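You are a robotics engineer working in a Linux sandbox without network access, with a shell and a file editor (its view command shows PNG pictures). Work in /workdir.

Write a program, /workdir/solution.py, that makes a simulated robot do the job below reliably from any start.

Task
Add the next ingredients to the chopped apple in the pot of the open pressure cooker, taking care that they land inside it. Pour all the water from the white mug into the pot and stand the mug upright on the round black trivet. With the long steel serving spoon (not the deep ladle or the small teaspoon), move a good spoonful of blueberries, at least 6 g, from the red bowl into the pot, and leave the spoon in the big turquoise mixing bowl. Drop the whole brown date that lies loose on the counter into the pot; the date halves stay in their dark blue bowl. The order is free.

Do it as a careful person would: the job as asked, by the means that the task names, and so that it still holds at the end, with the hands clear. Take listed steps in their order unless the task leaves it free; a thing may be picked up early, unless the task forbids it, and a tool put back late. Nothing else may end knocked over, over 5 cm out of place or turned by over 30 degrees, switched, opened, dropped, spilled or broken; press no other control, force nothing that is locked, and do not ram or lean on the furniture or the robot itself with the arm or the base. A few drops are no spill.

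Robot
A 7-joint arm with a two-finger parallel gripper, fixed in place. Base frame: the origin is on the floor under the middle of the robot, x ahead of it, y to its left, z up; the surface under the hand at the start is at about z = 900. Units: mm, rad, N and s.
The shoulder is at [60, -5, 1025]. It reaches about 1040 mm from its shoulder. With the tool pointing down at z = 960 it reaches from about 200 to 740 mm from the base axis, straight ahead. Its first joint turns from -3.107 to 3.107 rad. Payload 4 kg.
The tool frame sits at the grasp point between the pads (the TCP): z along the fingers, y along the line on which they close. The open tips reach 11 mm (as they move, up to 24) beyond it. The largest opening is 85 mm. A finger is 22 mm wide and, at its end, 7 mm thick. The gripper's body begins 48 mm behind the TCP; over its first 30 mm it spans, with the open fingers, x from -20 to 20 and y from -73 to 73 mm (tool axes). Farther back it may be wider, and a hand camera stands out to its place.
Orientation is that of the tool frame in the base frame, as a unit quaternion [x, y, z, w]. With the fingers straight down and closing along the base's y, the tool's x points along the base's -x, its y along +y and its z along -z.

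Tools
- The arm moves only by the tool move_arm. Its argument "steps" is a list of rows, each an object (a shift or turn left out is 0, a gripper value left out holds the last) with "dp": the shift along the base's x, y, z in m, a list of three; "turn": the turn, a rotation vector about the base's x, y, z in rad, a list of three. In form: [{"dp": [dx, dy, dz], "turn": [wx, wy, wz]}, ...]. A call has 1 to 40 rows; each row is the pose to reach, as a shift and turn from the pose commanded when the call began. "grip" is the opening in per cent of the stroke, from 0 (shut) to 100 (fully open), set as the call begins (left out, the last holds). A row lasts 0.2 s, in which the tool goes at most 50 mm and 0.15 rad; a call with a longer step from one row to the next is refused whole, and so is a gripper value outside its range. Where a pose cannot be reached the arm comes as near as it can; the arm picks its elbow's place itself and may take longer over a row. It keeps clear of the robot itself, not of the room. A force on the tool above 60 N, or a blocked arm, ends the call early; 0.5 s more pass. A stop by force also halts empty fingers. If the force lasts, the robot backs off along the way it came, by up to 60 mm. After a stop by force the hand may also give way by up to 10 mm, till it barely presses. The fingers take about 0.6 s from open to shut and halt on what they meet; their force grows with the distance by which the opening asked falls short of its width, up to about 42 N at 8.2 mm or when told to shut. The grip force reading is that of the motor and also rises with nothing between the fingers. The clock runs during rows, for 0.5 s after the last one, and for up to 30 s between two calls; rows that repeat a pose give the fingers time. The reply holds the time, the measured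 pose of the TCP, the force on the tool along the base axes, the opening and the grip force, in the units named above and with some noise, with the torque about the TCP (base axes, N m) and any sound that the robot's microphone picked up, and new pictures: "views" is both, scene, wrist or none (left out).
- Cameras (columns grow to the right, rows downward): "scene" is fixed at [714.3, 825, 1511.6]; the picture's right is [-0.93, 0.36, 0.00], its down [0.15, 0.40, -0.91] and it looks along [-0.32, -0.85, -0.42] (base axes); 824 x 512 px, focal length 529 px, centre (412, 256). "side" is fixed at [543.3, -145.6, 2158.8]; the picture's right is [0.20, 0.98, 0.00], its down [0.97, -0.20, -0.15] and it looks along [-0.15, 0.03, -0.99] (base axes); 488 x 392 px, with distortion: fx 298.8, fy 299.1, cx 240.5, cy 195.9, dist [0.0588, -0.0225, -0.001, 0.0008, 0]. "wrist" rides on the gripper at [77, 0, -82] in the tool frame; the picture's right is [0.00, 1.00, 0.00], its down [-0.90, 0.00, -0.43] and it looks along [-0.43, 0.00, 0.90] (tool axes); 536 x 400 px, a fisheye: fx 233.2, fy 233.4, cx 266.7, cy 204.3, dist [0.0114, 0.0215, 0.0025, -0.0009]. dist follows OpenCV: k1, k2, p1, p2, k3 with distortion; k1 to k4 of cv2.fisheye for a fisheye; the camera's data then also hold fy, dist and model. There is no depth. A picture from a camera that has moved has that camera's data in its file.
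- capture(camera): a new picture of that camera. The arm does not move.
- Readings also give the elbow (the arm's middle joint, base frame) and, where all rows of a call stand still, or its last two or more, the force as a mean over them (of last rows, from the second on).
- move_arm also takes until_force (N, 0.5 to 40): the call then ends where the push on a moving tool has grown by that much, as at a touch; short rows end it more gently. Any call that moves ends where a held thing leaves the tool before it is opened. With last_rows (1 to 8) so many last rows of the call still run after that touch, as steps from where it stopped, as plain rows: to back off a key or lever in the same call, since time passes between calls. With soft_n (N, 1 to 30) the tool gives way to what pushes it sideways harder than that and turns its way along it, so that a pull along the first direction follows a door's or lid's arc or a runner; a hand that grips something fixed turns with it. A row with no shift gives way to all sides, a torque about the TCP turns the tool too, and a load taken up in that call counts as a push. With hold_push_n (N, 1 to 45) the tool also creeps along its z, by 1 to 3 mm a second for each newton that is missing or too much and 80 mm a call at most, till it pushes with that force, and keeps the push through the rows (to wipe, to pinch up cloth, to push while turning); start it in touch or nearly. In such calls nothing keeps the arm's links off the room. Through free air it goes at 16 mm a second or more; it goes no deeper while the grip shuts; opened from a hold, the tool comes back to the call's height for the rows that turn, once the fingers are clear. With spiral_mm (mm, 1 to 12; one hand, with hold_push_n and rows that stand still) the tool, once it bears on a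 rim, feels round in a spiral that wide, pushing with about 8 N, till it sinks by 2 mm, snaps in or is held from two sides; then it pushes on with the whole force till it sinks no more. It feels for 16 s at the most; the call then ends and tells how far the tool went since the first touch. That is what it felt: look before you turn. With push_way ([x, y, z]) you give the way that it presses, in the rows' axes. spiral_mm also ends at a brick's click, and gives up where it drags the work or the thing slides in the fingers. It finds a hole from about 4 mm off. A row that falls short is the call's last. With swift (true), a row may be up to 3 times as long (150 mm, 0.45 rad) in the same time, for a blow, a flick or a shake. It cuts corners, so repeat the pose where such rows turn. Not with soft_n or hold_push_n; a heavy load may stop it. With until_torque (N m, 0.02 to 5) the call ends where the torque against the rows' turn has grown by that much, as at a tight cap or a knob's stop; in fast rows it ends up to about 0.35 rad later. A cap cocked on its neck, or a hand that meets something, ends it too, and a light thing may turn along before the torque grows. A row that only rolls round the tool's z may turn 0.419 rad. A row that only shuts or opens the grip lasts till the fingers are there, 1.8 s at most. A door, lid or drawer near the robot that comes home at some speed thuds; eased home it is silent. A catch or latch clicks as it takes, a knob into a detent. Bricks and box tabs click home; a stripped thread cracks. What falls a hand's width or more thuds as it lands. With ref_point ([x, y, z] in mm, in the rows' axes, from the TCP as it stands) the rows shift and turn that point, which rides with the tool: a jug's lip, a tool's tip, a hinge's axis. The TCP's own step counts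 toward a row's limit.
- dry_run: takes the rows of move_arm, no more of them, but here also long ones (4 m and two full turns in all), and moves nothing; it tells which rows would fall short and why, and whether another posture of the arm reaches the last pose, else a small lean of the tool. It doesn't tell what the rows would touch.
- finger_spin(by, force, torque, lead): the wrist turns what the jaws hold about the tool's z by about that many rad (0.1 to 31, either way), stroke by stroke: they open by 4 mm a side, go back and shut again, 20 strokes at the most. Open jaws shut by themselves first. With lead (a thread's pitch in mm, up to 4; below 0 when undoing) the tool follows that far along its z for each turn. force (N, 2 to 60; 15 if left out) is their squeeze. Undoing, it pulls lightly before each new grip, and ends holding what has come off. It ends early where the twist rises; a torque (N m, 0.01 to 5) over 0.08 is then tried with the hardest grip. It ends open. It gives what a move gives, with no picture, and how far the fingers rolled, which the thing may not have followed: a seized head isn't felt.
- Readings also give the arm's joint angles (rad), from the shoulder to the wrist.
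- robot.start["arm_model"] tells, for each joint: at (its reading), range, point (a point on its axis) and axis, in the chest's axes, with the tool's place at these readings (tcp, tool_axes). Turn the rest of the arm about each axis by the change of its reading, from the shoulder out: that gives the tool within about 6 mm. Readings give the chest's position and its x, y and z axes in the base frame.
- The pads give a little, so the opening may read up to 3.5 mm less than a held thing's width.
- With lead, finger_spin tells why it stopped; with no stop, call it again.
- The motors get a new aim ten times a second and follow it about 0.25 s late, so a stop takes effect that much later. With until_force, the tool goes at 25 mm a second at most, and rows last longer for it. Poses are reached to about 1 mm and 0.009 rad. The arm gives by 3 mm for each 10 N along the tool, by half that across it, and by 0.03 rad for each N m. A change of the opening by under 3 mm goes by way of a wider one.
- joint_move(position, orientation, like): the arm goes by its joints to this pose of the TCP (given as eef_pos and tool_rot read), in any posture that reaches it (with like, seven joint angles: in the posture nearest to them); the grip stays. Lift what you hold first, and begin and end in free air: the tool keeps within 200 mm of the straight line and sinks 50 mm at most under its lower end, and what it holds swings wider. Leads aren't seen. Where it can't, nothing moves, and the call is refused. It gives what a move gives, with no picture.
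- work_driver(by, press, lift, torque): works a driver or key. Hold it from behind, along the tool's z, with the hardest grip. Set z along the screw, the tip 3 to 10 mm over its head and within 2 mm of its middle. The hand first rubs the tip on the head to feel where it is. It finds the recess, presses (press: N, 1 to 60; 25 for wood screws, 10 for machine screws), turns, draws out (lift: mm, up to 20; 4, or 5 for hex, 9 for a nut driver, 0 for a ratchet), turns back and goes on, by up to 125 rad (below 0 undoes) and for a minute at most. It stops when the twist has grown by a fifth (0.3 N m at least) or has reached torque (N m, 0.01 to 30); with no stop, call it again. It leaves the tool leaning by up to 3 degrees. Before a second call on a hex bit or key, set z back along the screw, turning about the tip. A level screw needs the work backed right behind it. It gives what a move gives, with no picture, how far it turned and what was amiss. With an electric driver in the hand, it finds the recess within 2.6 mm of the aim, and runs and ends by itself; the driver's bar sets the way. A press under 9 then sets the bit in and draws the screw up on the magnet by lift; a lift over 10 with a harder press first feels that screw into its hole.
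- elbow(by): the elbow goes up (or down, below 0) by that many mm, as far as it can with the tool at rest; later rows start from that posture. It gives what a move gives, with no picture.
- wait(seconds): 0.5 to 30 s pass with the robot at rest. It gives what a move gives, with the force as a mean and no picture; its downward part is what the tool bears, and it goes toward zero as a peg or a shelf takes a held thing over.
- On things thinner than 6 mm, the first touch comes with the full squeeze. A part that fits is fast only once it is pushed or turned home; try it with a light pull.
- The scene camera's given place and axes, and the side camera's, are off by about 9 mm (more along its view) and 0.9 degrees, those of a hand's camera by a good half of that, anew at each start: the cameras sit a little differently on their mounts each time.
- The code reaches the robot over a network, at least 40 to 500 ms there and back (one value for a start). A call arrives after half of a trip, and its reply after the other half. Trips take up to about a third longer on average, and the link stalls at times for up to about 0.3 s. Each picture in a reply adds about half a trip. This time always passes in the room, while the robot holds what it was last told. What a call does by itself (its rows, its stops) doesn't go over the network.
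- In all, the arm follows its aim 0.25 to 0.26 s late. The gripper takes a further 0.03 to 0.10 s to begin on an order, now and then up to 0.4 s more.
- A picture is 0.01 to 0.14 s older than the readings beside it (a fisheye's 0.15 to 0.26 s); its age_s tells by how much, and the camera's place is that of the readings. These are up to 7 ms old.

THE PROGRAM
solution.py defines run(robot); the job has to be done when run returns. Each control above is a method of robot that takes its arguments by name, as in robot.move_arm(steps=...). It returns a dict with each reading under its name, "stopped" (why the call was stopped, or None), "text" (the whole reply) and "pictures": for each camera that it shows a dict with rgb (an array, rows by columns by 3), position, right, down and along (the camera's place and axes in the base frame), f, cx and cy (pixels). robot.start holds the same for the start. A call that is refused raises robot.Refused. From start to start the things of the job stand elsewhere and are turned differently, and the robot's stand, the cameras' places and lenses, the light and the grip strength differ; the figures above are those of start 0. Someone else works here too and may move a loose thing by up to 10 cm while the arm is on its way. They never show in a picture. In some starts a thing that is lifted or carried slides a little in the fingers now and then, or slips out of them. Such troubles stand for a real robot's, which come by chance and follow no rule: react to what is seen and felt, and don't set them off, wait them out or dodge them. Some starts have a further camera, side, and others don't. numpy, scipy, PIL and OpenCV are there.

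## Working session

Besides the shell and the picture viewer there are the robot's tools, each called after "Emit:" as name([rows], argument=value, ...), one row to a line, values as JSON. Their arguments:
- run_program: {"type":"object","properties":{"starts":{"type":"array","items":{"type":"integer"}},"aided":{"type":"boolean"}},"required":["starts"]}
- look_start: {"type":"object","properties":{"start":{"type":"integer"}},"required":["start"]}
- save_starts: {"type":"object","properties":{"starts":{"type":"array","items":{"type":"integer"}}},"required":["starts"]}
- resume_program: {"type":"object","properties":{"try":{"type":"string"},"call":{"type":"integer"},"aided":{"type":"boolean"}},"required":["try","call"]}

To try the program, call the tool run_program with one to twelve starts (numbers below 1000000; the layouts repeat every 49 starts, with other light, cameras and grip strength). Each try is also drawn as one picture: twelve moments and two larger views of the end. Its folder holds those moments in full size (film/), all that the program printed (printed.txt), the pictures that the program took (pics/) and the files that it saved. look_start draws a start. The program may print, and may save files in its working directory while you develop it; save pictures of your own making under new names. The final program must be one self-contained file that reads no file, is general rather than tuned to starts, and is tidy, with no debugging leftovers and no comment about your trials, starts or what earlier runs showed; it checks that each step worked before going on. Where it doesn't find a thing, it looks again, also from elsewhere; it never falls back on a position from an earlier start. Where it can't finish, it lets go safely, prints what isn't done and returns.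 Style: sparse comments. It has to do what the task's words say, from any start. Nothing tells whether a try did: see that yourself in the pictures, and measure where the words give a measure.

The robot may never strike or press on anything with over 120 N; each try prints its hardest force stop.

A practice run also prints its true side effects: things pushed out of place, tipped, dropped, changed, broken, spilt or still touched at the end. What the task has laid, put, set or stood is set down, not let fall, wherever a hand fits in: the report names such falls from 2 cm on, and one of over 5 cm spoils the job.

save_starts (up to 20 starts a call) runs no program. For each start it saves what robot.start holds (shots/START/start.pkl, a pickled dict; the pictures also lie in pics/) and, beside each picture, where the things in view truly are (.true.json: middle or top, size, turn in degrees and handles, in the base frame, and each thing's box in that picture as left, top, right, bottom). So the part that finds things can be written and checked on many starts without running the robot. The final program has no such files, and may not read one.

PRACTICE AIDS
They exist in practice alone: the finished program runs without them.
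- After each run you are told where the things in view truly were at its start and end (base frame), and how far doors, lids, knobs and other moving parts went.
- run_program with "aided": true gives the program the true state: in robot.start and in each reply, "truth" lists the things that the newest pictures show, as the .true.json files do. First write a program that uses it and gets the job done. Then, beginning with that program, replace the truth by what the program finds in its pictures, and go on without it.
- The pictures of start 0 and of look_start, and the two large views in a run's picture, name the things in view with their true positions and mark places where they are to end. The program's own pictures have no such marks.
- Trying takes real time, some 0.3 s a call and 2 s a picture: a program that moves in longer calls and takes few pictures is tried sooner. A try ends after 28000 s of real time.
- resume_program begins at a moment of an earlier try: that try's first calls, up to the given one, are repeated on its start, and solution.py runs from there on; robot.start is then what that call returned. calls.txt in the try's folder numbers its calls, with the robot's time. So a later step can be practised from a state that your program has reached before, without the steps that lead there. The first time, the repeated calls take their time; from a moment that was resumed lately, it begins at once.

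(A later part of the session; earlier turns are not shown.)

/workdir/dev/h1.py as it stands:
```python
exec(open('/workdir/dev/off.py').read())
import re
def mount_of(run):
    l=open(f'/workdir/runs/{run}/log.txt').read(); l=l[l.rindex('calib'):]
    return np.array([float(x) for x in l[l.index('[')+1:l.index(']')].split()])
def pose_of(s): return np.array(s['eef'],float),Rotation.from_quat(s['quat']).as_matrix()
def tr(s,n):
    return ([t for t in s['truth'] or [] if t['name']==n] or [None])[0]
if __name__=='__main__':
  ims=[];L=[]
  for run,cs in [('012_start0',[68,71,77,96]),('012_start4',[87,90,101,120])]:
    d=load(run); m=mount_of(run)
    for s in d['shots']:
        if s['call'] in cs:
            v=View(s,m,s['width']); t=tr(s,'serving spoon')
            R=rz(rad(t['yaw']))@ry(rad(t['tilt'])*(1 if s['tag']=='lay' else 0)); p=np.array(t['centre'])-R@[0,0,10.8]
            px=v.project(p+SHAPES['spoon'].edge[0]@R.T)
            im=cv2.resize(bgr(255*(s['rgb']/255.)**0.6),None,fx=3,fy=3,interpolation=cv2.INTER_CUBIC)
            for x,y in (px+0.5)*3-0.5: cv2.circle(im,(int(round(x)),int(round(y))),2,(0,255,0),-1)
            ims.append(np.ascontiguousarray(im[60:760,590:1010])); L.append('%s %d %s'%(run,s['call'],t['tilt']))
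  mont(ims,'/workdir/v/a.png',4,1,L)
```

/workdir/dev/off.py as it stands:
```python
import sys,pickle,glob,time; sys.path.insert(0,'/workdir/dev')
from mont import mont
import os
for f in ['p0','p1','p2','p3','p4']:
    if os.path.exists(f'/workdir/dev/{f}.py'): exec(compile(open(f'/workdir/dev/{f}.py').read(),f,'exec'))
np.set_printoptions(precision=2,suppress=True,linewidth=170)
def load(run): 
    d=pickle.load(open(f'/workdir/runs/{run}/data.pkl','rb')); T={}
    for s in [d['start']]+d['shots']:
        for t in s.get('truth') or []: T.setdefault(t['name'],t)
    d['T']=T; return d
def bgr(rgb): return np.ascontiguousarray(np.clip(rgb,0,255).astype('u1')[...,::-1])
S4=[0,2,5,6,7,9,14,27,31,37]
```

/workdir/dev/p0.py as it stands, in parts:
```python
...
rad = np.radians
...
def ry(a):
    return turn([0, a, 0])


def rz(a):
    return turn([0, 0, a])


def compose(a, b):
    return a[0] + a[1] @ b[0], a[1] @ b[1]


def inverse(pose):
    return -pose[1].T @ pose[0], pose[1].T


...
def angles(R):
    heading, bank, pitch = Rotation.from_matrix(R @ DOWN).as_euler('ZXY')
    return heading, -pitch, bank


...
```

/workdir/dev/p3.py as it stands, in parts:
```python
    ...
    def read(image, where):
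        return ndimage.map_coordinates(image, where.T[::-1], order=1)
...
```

```bash
cd /workdir; n=$(grep -n TROUBLE runs/016_start6/log.txt | head -1 | cut -d: -f1); sed -n "$((n-8)),$((n+3))p" runs/016_start6/log.txt | cut -c1-330; echo; grep -E "DZ|TROUBLE|SEEN|HELD" runs/016_start23/log.txt | tail -n +12 | cut -c1-125 | head -70
```

```text
  #67 move t144 p[503.7, -149.7, 1019.5] h-88 l35 b-0 F[-0.2, 0.1, -1.5] M[0.03, 0.03, 0.01] w10.0 f24.8 q[-2.3, -0.8, -1.7, 1.6, -0.3, 1.1, -1.0] 
SEEN near red bowl red bowl [ 509.2 -238.6  900. ] yaw 0 score 0.92 err [0.2 1.4] dyaw 135
HELD near red bowl spoon score 0.94 slide 2.3  | [ 0. -0. -0.] dtilt 3 | [ 0.  1. -1.] dtilt 2
  #69 move t147 p[508.1, -144.7, 1021.9] h-88 l6 b0 F[-0.3, -0.2, -0.3] M[0.0, 0.03, 0.0] w10.0 f24.5 q[-2.8, -0.6, -2.0, 1.4, -0.5, 1.4, -0.8] 
SEEN scoop red bowl [ 509.1 -238.2  900. ] yaw 0 score 0.73 err [0.1 1.8] dyaw 135
HELD scoop spoon score 0.85 slide 4.5  | [ 0.  0. -1.] dtilt -1 | [ 0. -3. -3.] dtilt -0
  #71 move t150 p[506.8, -148.0, 1049.9] h-89 l-18 b-0 F[0.1, 1.1, -0.5] M[0.03, 0.04, 0.04] w10.0 f24.7 q[-3.1, -0.9, -1.6, 1.2, -1.0, 2.1, -0.4] out of reach, approached as far as the arm can: row 7 (row 7: joint 1, 6 at its end (1 is at the shoulder); short by 5.0 mm and 0.07 rad)
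  #72 wait t151 p[506.8, -147.9, 1049.9] h-89 l-18 b-0 F[-0.3, -0.3, -0.9] M[-0.01, 0.0, 0.0] w10.0 f24.6 q[-3.1, -0.9, -1.6, 1.2, -1.0, 2.0, -0.4] 
TROUBLE the arm was stopped
  #74 move t154 p[505.5, -147.9, 1019.6] h-88 l35 b-0 F[0.1, -0.7, -0.8] M[0.06, 0.01, -0.02] w10.0 f24.9 q[-2.3, -1.1, -1.3, 1.6, -0.7, 1.3, -0.6] 
  dry would fall short: row 10, 11, 12, 13, 14, 15, 16, 17, 18, 21, 22, 23, 24, 25, 26, 27, 28 (row 10: joint 1 at its end (1 is at the shoulder); short by 4.0 mm and 0.035 rad; another posture of the arm reaches the last pose)
  #76 move t157 p[505.2, -146.4, 1109.8] h-88 l35 b-0 F[-0.3, 0.7, -1.0] M[0.04, -0.02, 0.02] w10.0 f24.8 q[-2.4, -1.0, -1.2, 1.4, -0.6, 1.5, -0.6] 

HELD take spoon spoon score 0.70 slide 0.0  | [ 0.  0. -1.] dtilt 1 | [ 0.  0. -1.] dtilt 1
DZ 7
SEEN near red bowl red bowl [478.  191.4 900. ] yaw 0 score 0.78 err [-2.   1.4] dyaw 90
HELD near red bowl spoon score 0.95 slide 9.6  | [-0.  0. -1.] dtilt 4 | [-0.  1.  0.] dtilt 0
SEEN near red bowl red bowl [480.3 188.1 900. ] yaw 0 score 0.92 err [ 0.3 -1.9] dyaw 90
HELD near red bowl spoon score 0.94 slide 12.4  | [-1. -1.  0.] dtilt 6 | [-0. -0.  0.] dtilt 1
SEEN near red bowl red bowl [480.6 187.8 900. ] yaw 0 score 0.90 err [ 0.6 -2.2] dyaw 90
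HELD near red bowl spoon score 0.92 slide 5.2  | [-1. -1.  0.] dtilt 2 | [-1. -1.  0.] dtilt 0
SEEN near red bowl red bowl [480.5 188.4 900. ] yaw 0 score 0.89 err [ 0.5 -1.6] dyaw 90
HELD near red bowl spoon score 0.90 slide 1.8  | [-0. -0. -0.] dtilt 2 | [-0. -0. -1.] dtilt 1
SEEN scoop red bowl [480.6 188.8 900. ] yaw 0 score 0.73 err [ 0.6 -1.2] dyaw 90
HELD scoop spoon score 0.94 slide 3.9  | [-0. -0.  1.] dtilt -2 | [-0. -2.  0.] dtilt -0
SEEN scoop red bowl [481.2 191.  900. ] yaw 0 score 0.80 err [1.2 1. ] dyaw 90
HELD scoop spoon score 0.91 slide 1.9  | [-2. -4.  2.] dtilt 0 | [-1. -3.  2.] dtilt 1
DZ 4
SEEN near red bowl red bowl [478.5 190.8 900. ] yaw 0 score 0.90 err [-1.5  0.8] dyaw 90
HELD near red bowl spoon score 0.90 slide 3.5  | [-3.  2.  2.] dtilt 2 | [0. 1. 2.] dtilt 2
SEEN scoop red bowl [479.6 188.9 900. ] yaw 0 score 0.51 err [-0.4 -1.1] dyaw 90
HELD scoop spoon score 0.88 slide 5.8  | [-2.  1.  4.] dtilt 0 | [-0.  0.  1.] dtilt -1
SEEN scoop red bowl [479.5 189.3 900. ] yaw 0 score 0.75 err [-0.5 -0.7] dyaw 90
HELD scoop spoon score 0.93 slide 5.5  | [ 1.  1. -0.] dtilt 2 | [0. 1. 1.] dtilt 0
DZ 2
SEEN near red bowl red bowl [480.9 188.1 900. ] yaw 0 score 0.87 err [ 0.9 -1.9] dyaw 90
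HELD near red bowl spoon score 0.88 slide 10.3  | [ 0. -1.  1.] dtilt 5 | [ 0. -0.  1.] dtilt 1
SEEN near red bowl red bowl [480.7 188.1 900. ] yaw 0 score 0.77 err [ 0.7 -1.9] dyaw 90
HELD near red bowl spoon score 0.92 slide 2.8  | [-1. -1.  0.] dtilt 2 | [-0. -2.  1.] dtilt 1
SEEN scoop red bowl [480.8 188.8 900. ] yaw 0 score 0.79 err [ 0.8 -1.2] dyaw 90
HELD scoop spoon score 0.83 slide 7.0  | [-0. -0.  1.] dtilt 1 | [ 0. -3.  1.] dtilt 3
SEEN scoop red bowl [481.3 192.4 900. ] yaw 0 score 0.71 err [1.3 2.4] dyaw 90
HELD scoop spoon score 0.96 slide 3.0  | [-0. -3.  0.] dtilt 2 | [-1. -2. -1.] dtilt 1
DZ 0
SEEN near red bowl red bowl [478.8 191.6 900. ] yaw 0 score 0.90 err [-1.2  1.6] dyaw 90
HELD near red bowl spoon score 0.86 slide 9.8  | [-2.  3.  0.] dtilt 3 | [ 2. -5. -1.] dtilt 2
SEEN near red bowl red bowl [479.  191.7 900. ] yaw 0 score 0.89 err [-1.   1.7] dyaw 90
HELD near red bowl spoon score 0.86 slide 9.6  | [ 3. -5. -1.] dtilt 3 | [  6. -12.  -1.] dtilt 1
SEEN near red bowl red bowl [479.4 191.6 900. ] yaw 0 score 0.89 err [-0.6  1.6] dyaw 90
HELD near red bowl spoon score 0.89 slide 4.1  | [  6. -12.  -0.] dtilt 4 | [ 5. -9.  2.] dtilt 4
SEEN scoop red bowl [479.7 190.7 900. ] yaw 0 score 0.47 err [-0.3  0.7] dyaw 90
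HELD scoop spoon score 0.80 slide 18.1  | [  6. -10.  -7.] dtilt 4 | [ 6. -8. -6.] dtilt 12
SEEN scoop red bowl [479.2 191.2 900. ] yaw 0 score 0.69 err [-0.8  1.2] dyaw 90
HELD scoop spoon score 0.87 slide 17.3  | [  6. -11.   1.] dtilt 5 | [ 1.  0. -0.] dtilt 1
DZ -2
SEEN near red bowl red bowl [483.3 184.6 900. ] yaw 0 score 0.87 err [ 1.3 -1.4] dyaw 90
HELD near red bowl spoon score 0.90 slide 7.4  | [-1. -1.  0.] dtilt 3 | [-1. -1. -1.] dtilt 0
SEEN near red bowl red bowl [482.9 185.  900. ] yaw 0 score 0.78 err [ 0.9 -1. ] dyaw 90
HELD near red bowl spoon score 0.86 slide 5.2  | [-0. -1. -1.] dtilt 2 | [-1. -0. -2.] dtilt 0
SEEN near red bowl red bowl [483.4 184.8 900. ] yaw 0 score 0.77 err [ 1.4 -1.2] dyaw 90
HELD near red bowl spoon score 0.86 slide 6.3  | [-1. -1. -2.] dtilt 2 | [-2.  2. -3.] dtilt 0
SEEN near red bowl red bowl [483.  184.6 900. ] yaw 0 score 0.87 err [ 1.  -1.4] dyaw 90
HELD near red bowl spoon score 0.88 slide 7.7  | [-1.  3. -2.] dtilt 2 | [-4.  7. -2.] dtilt -1
TROUBLE the red bowl is not where it was
SEEN near red bowl red bowl [482.9 184.1 900. ] yaw 0 score 0.77 err [ 0.9 -1.9] dyaw 90
HELD near red bowl spoon score 0.89 slide 12.1  | [ 0.  8. -3.] dtilt 4 | [ 0.  3. -5.] dtilt -0
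SEEN find red bowl red bowl [480.1 182.9 900. ] yaw 0 score 0.72 err [-1.9 -3.1] dyaw 90
TROUBLE the red bowl was not found
SEEN near red bowl red bowl [482.9 185.  900. ] yaw 0 score 0.84 err [ 0.9 -1. ] dyaw 90
HELD near red bowl spoon score 0.89 slide 32.7  | [-1.  1. -4.] dtilt 12 | [ 1. -2. -5.] dtilt -2
SEEN near red bowl red bowl [483.5 184.9 900. ] yaw 0 score 0.73 err [ 1.5 -1.1] dyaw 90
HELD near red bowl spoon score 0.88 slide 3.5  | [ 0. -1. -6.] dtilt 3 | [-0. -1. -4.] dtilt 3
SEEN scoop red bowl [483.  185.4 900. ] yaw 0 score 0.83 err [ 1.  -0.6] dyaw 90
HELD scoop spoon score 0.86 slide 5.9  | [ 2. -3. -4.] dtilt -2 | [ 2. -3. -6.] dtilt -4
SEEN scoop red bowl [483.5 186.  900. ] yaw 0 score 0.63 err [1.5 0. ] dyaw 90
HELD scoop spoon score 0.91 slide 7.6  | [-1. -0. -6.] dtilt -1 | [-3.  3. -5.] dtilt 2
DZ 0
SEEN near red bowl red bowl [467.4 203.3 900. ] yaw 0 score 0.83 err [ 0.4 -2.7] dyaw 91
HELD near red bowl spoon score 0.87 slide 1.5  | [ 1.  4. -6.] dtilt 2 | [ 1.  4. -6.] dtilt 2
TROUBLE it found no way there; nothing moved
SEEN near red bowl red bowl [467.4 203.7 900. ] yaw 0 score 0.81 err [ 0.4 -2.3] dyaw 91
HELD near red bowl spoon score 0.90 slide 16.7  | [ 1.  3. -6.] dtilt 5 | [ 1.  1. -5.] dtilt -2
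SEEN find red bowl red bowl [468.3 203.3 900. ] yaw 0 score 0.86 err [ 1.3 -2.7] dyaw 91
```

```bash
cd /workdir; cat > dev/h6.py <<'E'
exec(open('/workdir/dev/h1.py').read().split("if __name__")[0])
def true_grip(s,g0):
    """true spoon frame from truth; the sign of the tilt nearest to the model's"""
    t=tr(s,'serving spoon'); pose=pose_of(s)
    if not t: return None
    p,R=compose(pose,inverse(g0)); 
    if abs(R[2,1])>0.2: return None
    m=-np.arcsin(R[2,0]); h=np.arctan2(R[1,0],R[0,0])
    out=[]
    for sg in (1,-1):
        Q=rz(h)@ry(sg*rad(t['tilt'])); out.append((abs(sg*rad(t['tilt'])-m),(np.array(t['centre'])-Q@[0,0,10.8],Q)))
    return compose(inverse(min(out,key=lambda o:o[0])[1]),pose)
if __name__=='__main__':
  for run in sys.argv[1:]:
    d=load(run); print(run)
    for s in d['shots']:
        if s.get('load')=='spoon':
            g=true_grip(s,s.get('fit',s['grip'])); r=d['log'][s['call']-2][3]
            if g: print('%3d %-13s t%3.0f true s%5.1f z%5.1f lean%5.1f | est s%5.1f z%5.1f lean%5.1f  w%s f%s pitch%3.0f'%(s['call'],s['tag'],r.get('time_s',0),g[0][0],g[0][2],np.degrees(angles(g[1])[1]),*np.array(s.get('fit',s['grip'])[0])[[0,2]],np.degrees(angles(s.get('fit',s['grip'])[1])[1]),s['width'],r.get('finger_force'),np.degrees(angles(g[1])[1]-angles(pose_of(s)[1])[1])))
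E
python3 dev/h6.py 016_start23 016_start12 | cut -c1-120
```

```text
016_start23
 51 take spoon    t 98 true s  1.3 z 30.7 lean 19.1 | est s  0.7 z 30.1 lean 19.8  w10.4 f39.0 pitch -1
 56 near red bowl t107 true s -0.3 z 30.9 lean 23.8 | est s -0.6 z 31.1 lean 23.5  w10.1 f39.4 pitch  4
 62 near red bowl t122 true s -1.9 z 30.8 lean 29.5 | est s -2.0 z 31.0 lean 28.7  w10.1 f39.1 pitch  6
 64 near red bowl t124 true s -2.0 z 30.6 lean 31.2 | est s -2.8 z 30.7 lean 30.8  w10.1 f39.3 pitch  2
 66 near red bowl t126 true s -2.9 z 30.8 lean 32.4 | est s -2.6 z 29.5 lean 31.1  w10.1 f38.7 pitch  2
 68 scoop         t128 true s -1.8 z 30.3 lean 29.2 | est s -3.6 z 29.8 lean 29.6  w10.1 f38.9 pitch 28
 70 scoop         t131 true s -1.0 z 30.9 lean 28.9 | est s -2.8 z 30.7 lean 30.8  w10.1 f38.4 pitch 56
 73 count 7       t138 true s  1.5 z 28.6 lean 30.5 | est s -1.5 z 31.2 lean 31.2  w10.1 f38.6 pitch -7
 77 near red bowl t148 true s  1.4 z 28.9 lean 29.0 | est s  0.6 z 30.7 lean 31.0  w10.1 f38.5 pitch -2
 79 scoop         t151 true s  1.3 z 28.8 lean 31.1 | est s  0.7 z 29.2 lean 32.0  w10.1 f38.4 pitch 30
 81 scoop         t154 true s -0.5 z 28.7 lean 35.7 | est s  0.7 z 29.2 lean 32.0  w10.1 f38.7 pitch 62
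 84 count 4       t161 true s  1.4 z 29.4 lean 29.7 | est s  0.9 z 30.1 lean 30.0  w10.1 f39.0 pitch -9
 88 near red bowl t171 true s  0.1 z 28.8 lean 35.1 | est s -0.1 z 29.7 lean 34.3  w10.1 f39.2 pitch  5
 90 near red bowl t173 true s  0.1 z 29.3 lean 36.4 | est s -1.8 z 30.1 lean 35.1  w10.1 f38.9 pitch  2
 92 scoop         t176 true s  0.4 z 29.4 lean 35.1 | est s -1.5 z 29.1 lean 31.7  w10.1 f38.7 pitch 31
 94 scoop         t178 true s  0.7 z 29.1 lean 34.5 | est s -1.5 z 29.1 lean 31.7  w10.1 f38.6 pitch 61
 97 count 2       t186 true s  2.1 z 28.6 lean 29.6 | est s  0.1 z 28.3 lean 30.9  w10.1 f38.9 pitch -9
102 near red bowl t198 true s  0.8 z 29.0 lean 34.7 | est s  7.3 z 28.4 lean 32.7  w10.1 f38.8 pitch  3
104 near red bowl t200 true s  2.4 z 29.5 lean 29.3 | est s 15.5 z 28.5 lean 30.1  w10.1 f38.2 pitch -3
106 near red bowl t201 true s  3.4 z 28.7 lean 26.2 | est s 12.4 z 30.7 lean 29.9  w10.1 f38.7 pitch -4
108 scoop         t204 true s  0.4 z 29.3 lean 34.3 | est s 15.5 z 27.2 lean 22.8  w10.1 f39.2 pitch 34
110 scoop         t207 true s  1.6 z 28.7 lean 30.7 | est s 15.5 z 27.2 lean 22.8  w10.1 f38.9 pitch 66
113 count 0       t214 true s  4.4 z 27.8 lean 17.9 | est s  4.1 z 27.5 lean 18.5  w10.1 f38.4 pitch-12
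123 near red bowl t236 true s  3.4 z 27.7 lean 21.5 | est s  3.2 z 27.2 lean 21.5  w10.1 f39.1 pitch  3
126 near red bowl t238 true s  3.3 z 28.1 lean 23.4 | est s  3.8 z 25.6 lean 22.9  w10.1 f38.5 pitch  2
128 near red bowl t240 true s  4.7 z 27.8 lean 20.8 | est s  7.7 z 24.9 lean 21.0  w10.1 f38.6 pitch -2
131 near red bowl t243 true s  4.6 z 27.0 lean 19.3 | est s 12.5 z 24.6 lean 18.2  w10.1 f39.4 pitch -2
132 near red bowl t  0 true s  4.6 z 27.0 lean 19.3 | est s 12.5 z 24.6 lean 18.2  w10.1 fNone pitch -2
135 near red bowl t246 true s  3.6 z 28.0 lean 22.1 | est s  6.6 z 23.7 lean 22.4  w10.1 f38.7 pitch  4
138 find red bowl t251 true s  6.5 z 27.3 lean 15.5 | est s  6.6 z 23.7 lean 22.4  w10.1 f38.9 pitch -7
141 find red bowl t256 true s  2.5 z 29.0 lean 30.1 | est s  6.6 z 23.7 lean 22.4  w10.1 f38.4 pitch  8
144 find red bowl t264 true s  6.7 z 27.9 lean 14.6 | est s  6.6 z 23.7 lean 22.4  w10.1 f38.9 pitch -8
147 find red bowl t267 true s  1.9 z 28.3 lean 30.4 | est s  6.6 z 23.7 lean 22.4  w10.1 f38.9 pitch  8
150 find red bowl t271 true s  6.3 z 27.3 lean 15.8 | est s  6.6 z 23.7 lean 22.4  w10.1 f39.6 pitch -7
153 find red bowl t274 true s  2.0 z 28.7 lean 30.1 | est s  6.6 z 23.7 lean 22.4  w10.1 f38.7 pitch  8
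156 find red bowl t278 true s  7.0 z 28.0 lean 14.7 | est s  6.6 z 23.7 lean 22.4  w10.1 f38.7 pitch -8
159 find red bowl t284 true s  2.0 z 28.4 lean 30.3 | est s  6.6 z 23.7 lean 22.4  w10.1 f38.8 pitch  8
162 find red bowl t289 true s  6.3 z 27.7 lean 14.5 | est s  6.6 z 23.7 lean 22.4  w10.1 f38.8 pitch -8
165 find red bowl t292 true s  2.0 z 28.6 lean 30.1 | est s  6.6 z 23.7 lean 22.4  w10.1 f38.3 pitch  8
168 find red bowl t297 true s  1.7 z 29.0 lean 30.4 | est s  6.6 z 23.7 lean 22.4  w10.1 f38.8 pitch  8
171 find red bowl t305 true s  8.2 z 26.7 lean 11.7 | est s  6.6 z 23.7 lean 22.4  w10.1 f38.7 pitch-11
172 find red bowl t  0 true s  8.2 z 26.7 lean 11.7 | est s  6.6 z 23.7 lean 22.4  w10.1 fNone pitch-11
175 near red bowl t313 true s  1.0 z 28.6 lean 34.3 | est s -0.3 z 23.5 lean 36.0  w10.1 f38.9 pitch 12
177 near red bowl t315 true s  2.0 z 29.4 lean 33.0 | est s  0.6 z 25.9 lean 35.6  w10.1 f38.5 pitch -3
179 scoop         t318 true s  1.5 z 29.0 lean 34.3 | est s  0.4 z 22.7 lean 38.1  w10.1 f39.0 pitch 28
181 scoop         t321 true s  1.1 z 29.0 lean 33.9 | est s  0.4 z 22.7 lean 38.1  w10.1 f39.0 pitch 54
184 count -2      t328 true s  0.5 z 28.9 lean 38.8 | est s  4.0 z 23.4 lean 40.6  w10.1 f38.5 pitch -6
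188 near red bowl t334 true s  0.3 z 29.8 lean 38.6 | est s  4.1 z 24.1 lean 40.3  w10.1 f38.3 pitch -2
191 find red bowl t340 true s  0.3 z 29.8 lean 38.7 | est s  4.0 z 23.4 lean 40.6  w10.1 f39.3 pitch -2
194 find red bowl t345 true s  0.7 z 28.7 lean 38.8 | est s  4.0 z 23.4 lean 40.6  w10.1 f38.5 pitch -2
197 find red bowl t352 true s -0.2 z 29.8 lean 42.2 | est s  4.0 z 23.4 lean 40.6  w10.1 f38.9 pitch  2
200 find red bowl t356 true s  1.8 z 29.3 lean 36.2 | est s  4.0 z 23.4 lean 40.6  w10.1 f38.7 pitch -5
203 find red bowl t359 true s -1.2 z 29.8 lean 45.3 | est s  4.0 z 23.4 lean 40.6  w10.1 f38.7 pitch  5
206 find red bowl t363 true s -0.8 z 29.8 lean 45.6 | est s  4.0 z 23.4 lean 40.6  w10.1 f38.9 pitch  5
209 find red bowl t366 true s  2.5 z 29.6 lean 35.8 | est s  4.0 z 23.4 lean 40.6  w10.1 f38.9 pitch -5
212 find red bowl t  0 true s  2.5 z 29.6 lean 35.8 | est s  4.0 z 23.4 lean 40.6  w10.1 fNone pitch -5
215 near red bowl t372 true s -1.1 z 29.5 lean 45.5 | est s  0.3 z 24.2 lean 47.5  w10.1 f38.2 pitch  5
218 find red bowl t379 true s  0.0 z 29.4 lean 44.5 | est s  0.3 z 24.2 lean 47.5  w10.1 f39.1 pitch -3
233 find red bowl t399 true s -2.4 z 29.3 lean 50.3 | est s  0.3 z 24.2 lean 47.5  w10.1 f38.4 pitch  3
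236 near red bowl t402 true s -3.0 z 29.7 lean 50.3 | est s -4.6 z 23.5 lean 49.0  w10.1 f38.7 pitch  3
238 near red bowl t404 true s -0.9 z 29.2 lean 45.2 | est s -4.0 z 23.2 lean 49.1  w10.1 f38.6 pitch -4
240 scoop         t407 true s -1.4 z 29.8 lean 45.9 | est s -3.2 z 23.4 lean 52.4  w10.1 f38.3 pitch 27
242 scoop         t409 true s -0.5 z 29.5 lean 45.8 | est s -3.2 z 23.4 lean 52.4  w10.1 f39.2 pitch 51
245 count 0       t417 true s -0.7 z 30.1 lean 45.4 | est s -3.1 z 23.4 lean 49.0  w10.1 f38.5 pitch-14
016_start12
 76 take spoon    t153 true s -2.4 z 29.1 lean 34.4 | est s -4.2 z 28.5 lean 35.4  w10.2 f44.5 pitch -1
 85 near red bowl t176 true s -4.2 z 28.4 lean 39.6 | est s -4.5 z 28.8 lean 38.7  w10.2 f44.6 pitch  4
 89 near red bowl t181 true s -5.1 z 28.8 lean 40.7 | est s -4.3 z 28.5 lean 38.9  w10.2 f45.0 pitch  2
 91 scoop         t184 true s -3.4 z 28.6 lean 38.6 | est s -4.4 z 28.8 lean 38.6  w10.2 f44.6 pitch 30
 93 scoop         t187 true s -4.5 z 28.7 lean 38.7 | est s -4.5 z 28.8 lean 38.7  w10.2 f44.3 pitch 58
 96 count 7       t194 true s -4.0 z 28.9 lean 38.5 | est s -4.9 z 30.0 lean 38.4  w10.2 f44.9 pitch -7
100 near red bowl t203 true s -5.3 z 28.9 lean 42.6 | est s -3.0 z 28.8 lean 41.7  w10.2 f45.1 pitch  4
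103 near red bowl t206 true s -5.1 z 28.7 lean 43.6 | est s -3.0 z 28.0 lean 42.6  w10.2 f44.7 pitch  2
105 scoop         t209 true s -4.1 z 28.1 lean 41.7 | est s -7.7 z 27.2 lean 41.2  w10.2 f45.2 pitch 30
107 scoop         t212 true s -5.2 z 28.9 lean 42.2 | est s -7.7 z 27.2 lean 41.2  w10.2 f44.8 pitch 59
110 count 4       t220 true s -2.1 z 27.6 lean 40.1 | est s -7.3 z 27.3 lean 41.9  w9.9 f45.2 pitch -8
114 near red bowl t226 true s -3.2 z 27.4 lean 40.2 | est s -4.8 z 28.1 lean 40.6  w9.9 f44.3 pitch -1
116 scoop         t229 true s -2.5 z 27.9 lean 40.1 | est s -5.0 z 25.8 lean 42.9  w9.9 f44.8 pitch 29
118 scoop         t232 true s -2.8 z 27.7 lean 40.2 | est s -5.0 z 25.8 lean 42.9  w9.9 f44.8 pitch 55
121 count 2       t240 true s -2.6 z 27.5 lean 39.6 | est s -6.9 z 25.5 lean 42.3  w9.9 f45.1 pitch-10
125 near red bowl t251 true s -3.6 z 26.9 lean 45.7 | est s -8.9 z 24.5 lean 44.3  w9.9 f44.7 pitch  3
127 near red bowl t253 true s -2.9 z 27.4 lean 40.3 | est s -4.5 z 24.4 lean 43.0  w9.9 f44.3 pitch -4
129 near red bowl t255 true s -2.5 z 27.3 lean 40.6 | est s -4.4 z 24.2 lean 43.1  w9.9 f45.0 pitch -3
131 scoop         t258 true s -2.6 z 28.0 lean 40.6 | est s -2.9 z 23.4 lean 43.6  w9.9 f44.5 pitch 28
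133 scoop         t261 true s -2.4 z 27.9 lean 40.2 | est s -4.5 z 24.4 lean 43.0  w9.9 f44.8 pitch 55
136 count 0       t269 true s -1.9 z 27.8 lean 37.9 | est s -1.9 z 24.9 lean 39.4  w9.9 f44.3 pitch-12
140 near red bowl t280 true s -3.1 z 27.9 lean 41.2 | est s -2.9 z 23.9 lean 40.7  w9.9 f45.0 pitch  2
142 scoop         t283 true s -2.0 z 28.6 lean 38.7 | est s  5.4 z 26.0 lean 36.5  w9.9 f44.8 pitch 29
144 scoop         t286 true s -2.2 z 27.8 lean 39.3 | est s  5.4 z 26.0 lean 36.5  w9.9 f44.9 pitch 61
```

```bash
cd /workdir; ls; ls dev; cat dev/mk.sh; wc -l dev/p*.py dev/dbg.py; cat dev/p0.py dev/p1.py
```

```text
dev
pics
runs
shots
solution.py
start0
v
acc.pkl
base.py
c1.py
c10.py
c2.py
c3.py
c4.py
c5.py
c6.py
c7.py
c8.py
c9.py
dbg.py
g.py
h1.py
h2.py
h3.py
h4.py
h5.py
h6.py
lg.sh
look.py
m5.pkl
mk.sh
mont.py
mounts.pkl
off.py
old
p0.py
p1.py
p2.py
p3.py
p4.py
p5.py
s2.py
sh.py
summ.py
t1.py
t2.py
t3.py
t4.py
t5.py
t6.py
zoom.py
cd /workdir; cat dev/p0.py dev/p1.py dev/p2.py dev/p3.py dev/p4.py dev/dbg.py dev/p5.py > solution.py; python3 -c "import ast;ast.parse(open('solution.py').read())"
  122 dev/p0.py
  114 dev/p1.py
  142 dev/p2.py
  187 dev/p3.py
  241 dev/p4.py
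  343 dev/p5.py
   47 dev/dbg.py
 1196 total
from collections import namedtuple
from contextlib import suppress
from functools import lru_cache
from itertools import product

import cv2
import numpy as np
from scipy import ndimage
from scipy.optimize import least_squares, minimize
from scipy.spatial.transform import Rotation

COUNTER = 900.0
UP = np.array([0.0, 0.0, 1.0])
DOWN = np.diag([1.0, -1.0, -1.0])
rad = np.radians


# ---------------------------------------------------------------- geometry

def flat(angle):
    angle = np.asarray(angle, float)
    return np.stack([np.cos(angle), np.sin(angle), 0 * angle], -1)


def wrap(angle):
    return (angle + np.pi) % (2 * np.pi) - np.pi


def at(place, z):
    return np.array([place[0], place[1], z], float)


def gap(a, b):
    return float(np.hypot(a[0] - b[0], a[1] - b[1]))


def bearing(a, b):
    return float(np.arctan2(b[1] - a[1], b[0] - a[0]))


def turn(vector):
    return Rotation.from_rotvec(vector).as_matrix()


def turn_of(matrix):
    return Rotation.from_matrix(matrix).as_rotvec()


def rx(a):
    return turn([a, 0, 0])


def ry(a):
    return turn([0, a, 0])


def rz(a):
    return turn([0, 0, a])


def compose(a, b):
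    return a[0] + a[1] @ b[0], a[1] @ b[1]


def inverse(pose):
    return -pose[1].T @ pose[0], pose[1].T


def shifted(pose, by):
    return pose[0] + by, pose[1]


def apart(a, b):
    return np.linalg.norm(a[0] - b[0]) + 100 * np.linalg.norm(turn_of(a[1] @ b[1].T))


def pinned(point, to, R):
    """The pose with these axes that has a point of its own at a place."""
    return to - R @ point, R


def tool(heading, lean, bank=0.0):
    """Tool axes with the camera ahead and the fingers leaning from straight down toward the heading."""
    return rz(heading) @ rx(bank) @ ry(-lean) @ DOWN


def angles(R):
    heading, bank, pitch = Rotation.from_matrix(R @ DOWN).as_euler('ZXY')
    return heading, -pitch, bank


# ---------------------------------------------------------------- the hand

CAMERA_AT = np.array([77.0, 0.0, -82.0])
CAMERA_AXES = np.array([[0, -0.903, -0.43], [1, 0, 0], [0, -0.43, 0.903]])


def fingertip(width):
    """How far the fingertips reach beyond the TCP."""
    return np.sqrt(57 ** 2 - (min(width, 85) / 2 - 5) ** 2) - 32.5


def hand_boxes(width):
    """Pads, linkages, palm and what lies behind them, as (x0, x1, y0, y1, z0, z1) in the tool frame."""
    w, tip = width / 2, fingertip(width)
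    return [(-11, 11, w, w + 8, tip - 38, tip), (-11, 11, -w - 8, -w, tip - 38, tip),
            (-19, 19, w, w + 31, -100, tip - 37), (-19, 19, -w - 31, -w, -100, tip - 37),
            (-20, 20, -64, 64, -100, -57), (-42, 42, -42, 42, -310, -100),
            (-58, -35, -20, 20, -123, -87), (60, 102, -22, 22, -116, -76), (38, 80, -46, 46, -168, -138)]


def box_points(box, step):
    axes = [np.linspace(a, b, int((b - a) / step) + 2) for a, b in np.reshape(box, (3, 2))]
    points = np.stack(np.meshgrid(*axes, indexing='ij'), -1)
    shell = np.ones(points.shape[:3], bool)
    shell[1:-1, 1:-1, 1:-1] = False
    return points[shell]


@lru_cache
def hand_points(width):
    return np.vstack([box_points(box, 16) for box in hand_boxes(width) + [(-20, 20, -40, 40, -57, -48)]])


# ---------------------------------------------------------------- arm

class Arm:
    def __init__(self, robot):
        self.robot = robot
        model, chest = robot.start['arm_model'], np.array(robot.start['chest position'])
        points = np.array(model['point']) + chest
        self.shoulder = at(points[0], points[1][2])
        self.links = np.linalg.norm(np.diff([points[1], points[3], points[5], model['tcp'] + chest], axis=0), axis=1)
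        self.limits = np.array(model['range'])
        self.note(robot.start)

    def note(self, reply):
        self.reply = reply
        self.p = np.array(reply['eef_pos'], float)
        self.R = Rotation.from_quat(reply['tool_rot']).as_matrix()
        self.width = reply['width']
        return reply

    @property
    def pose(self):
        return self.p, self.R

    def azimuth(self, p):
        return bearing(self.shoulder, p)

    def posture(self, p, R):
        """Elbow-up joint angles for a pose, and their least margin to a limit."""
        upper, fore, hand = self.links
        reach = p - hand * R[:, 2] - self.shoulder
        d = np.linalg.norm(reach)
        if not abs(upper - fore) + 1 < d < upper + fore - 8:
            return None, -1.0
        q4 = np.arccos((d * d - upper ** 2 - fore ** 2) / (2 * upper * fore))
        q1 = self.azimuth(p) + wrap(np.arctan2(reach[1], reach[0]) - self.azimuth(p))
        q2 = np.arccos(reach[2] / d) - np.arctan2(fore * np.sin(q4), upper + fore * np.cos(q4))
        wrist = (rz(q1) @ ry(q2 + q4)).T @ R @ rz(np.pi)
        q5, q6, q7 = Rotation.from_matrix(wrist).as_euler('ZYZ')
        q = np.array([q1, q2, 0, q4, -q5, q6, -q7])
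        return q, float(np.minimum(q - self.limits[:, 0], self.limits[:, 1] - q).min())

    def jump(self, p, R):
        """Go by the joints, which also puts the elbow back up; failing that by rows, or into any posture."""
        goal = {'position': list(map(float, p)), 'orientation': Rotation.from_matrix(R).as_quat().tolist()}
        with suppress(self.robot.Refused):
            return not self.note(self.robot.joint_move(like=self.posture(p, R)[0].tolist(), **goal))['stopped']
        way = self.arc(self.pose, (p, R))
        return self.move(way) if self.reaches(way) else not self.note(self.robot.joint_move(**goal))['stopped']

    def hops(self, poses):
        """Those of the poses that are needed for moves by the joints to stay near the way."""
        kept = poses[:1]
        for pose, after in zip(poses, poses[1:]):
            if max(abs(self.posture(*after)[0] - self.posture(*kept[-1])[0]) / [1.0, 0.5, 1, 0.5, 0.6, 0.5, 1.2]) > 1:
                kept.append(pose)
        return kept[1:] + poses[-1:]

    def raise_elbow(self):
        q = self.posture(*self.pose)[0]
        if q is not None and self.reply['elbow'][2] < self.shoulder[2] + self.links[0] * np.cos(q[1]) - 20:
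            self.note(self.robot.elbow(by=300))

    def arc(self, start, end):
        """Poses on a way round the robot's base that does not wind the wrist through its stop."""
        def polar(p, R):
            heading, lean, bank = angles(R)
            a = self.azimuth(p)
            return np.array([a, gap(self.shoulder, p), p[2], wrap(heading - a), lean, bank])
        a, b = polar(*start), polar(*end)
        n = int(max(abs(b - a) / [0.1, 50, 50, 0.25, 0.25, 0.25])) + 1
        return [(at(self.shoulder + r * flat(az), z), tool(az + heading, lean, bank))
                for az, r, z, heading, lean, bank in np.linspace(a, b, n + 1)[1:]]

    def rows(self, poses, origin):
        return [{'dp': ((p - origin[0]) / 1000).tolist(), 'turn': turn_of(R @ origin[1].T).tolist()} for p, R in poses]

    def reaches(self, poses):
        poses = poses[::-(len(poses) // 40 + 1)][::-1]
        return 'fall short' not in self.robot.dry_run(steps=self.rows(poses, self.pose))['text']

    def move(self, poses, speed=220.0, spin=0.68, ramp=0.4, hold=0, **options):
        """Run through the poses at no more than speed (mm/s) and spin (rad/s); true if nothing stopped the arm."""
        poses = [(self.p, self.R)] + [(np.asarray(p, float), R) for p, R in poses]
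        turns = [turn_of(b[1] @ a[1].T) for a, b in zip(poses, poses[1:])]
        spans = [max(np.linalg.norm(b[0] - a[0]) / speed, np.linalg.norm(w) / spin, 1e-4)
                 for a, b, w in zip(poses, poses[1:], turns)]
        clock = np.r_[0, np.cumsum(spans)]
        n = int(np.ceil((clock[-1] + ramp) / 0.2))
        pace = np.minimum(1, np.minimum(np.arange(n) + 0.5, n - 0.5 - np.arange(n)) * 0.2 / max(ramp, 1e-6))
        way = []
        for t in np.cumsum(pace) / pace.sum() * clock[-1]:
            i = min(np.searchsorted(clock, t, 'right') - 1, len(spans) - 1)
            f = (t - clock[i]) / spans[i]
            way.append((poses[i][0] + f * (poses[i + 1][0] - poses[i][0]), turn(f * turns[i]) @ poses[i][1]))
        way += way[-1:] * hold
        origin = poses[0]
        for i in range(0, len(way), 40):
            reply = self.note(self.robot.move_arm(steps=self.rows(way[i:i + 40], origin), **options))
            if reply['stopped'] or 'out of reach' in reply['text']:
                return False
            origin = way[i:i + 40][-1]
        return True

    def wait(self, seconds):
        return self.note(self.robot.wait(seconds=seconds))

    def weigh(self):
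        return -self.wait(2.0)['mean force'][2]

    def grip(self, width):
        self.note(self.robot.move_arm(steps=[{'dp': [0, 0, 0]}], grip=float(np.clip(width / 85 * 100, 0, 100))))
        return self.width
```

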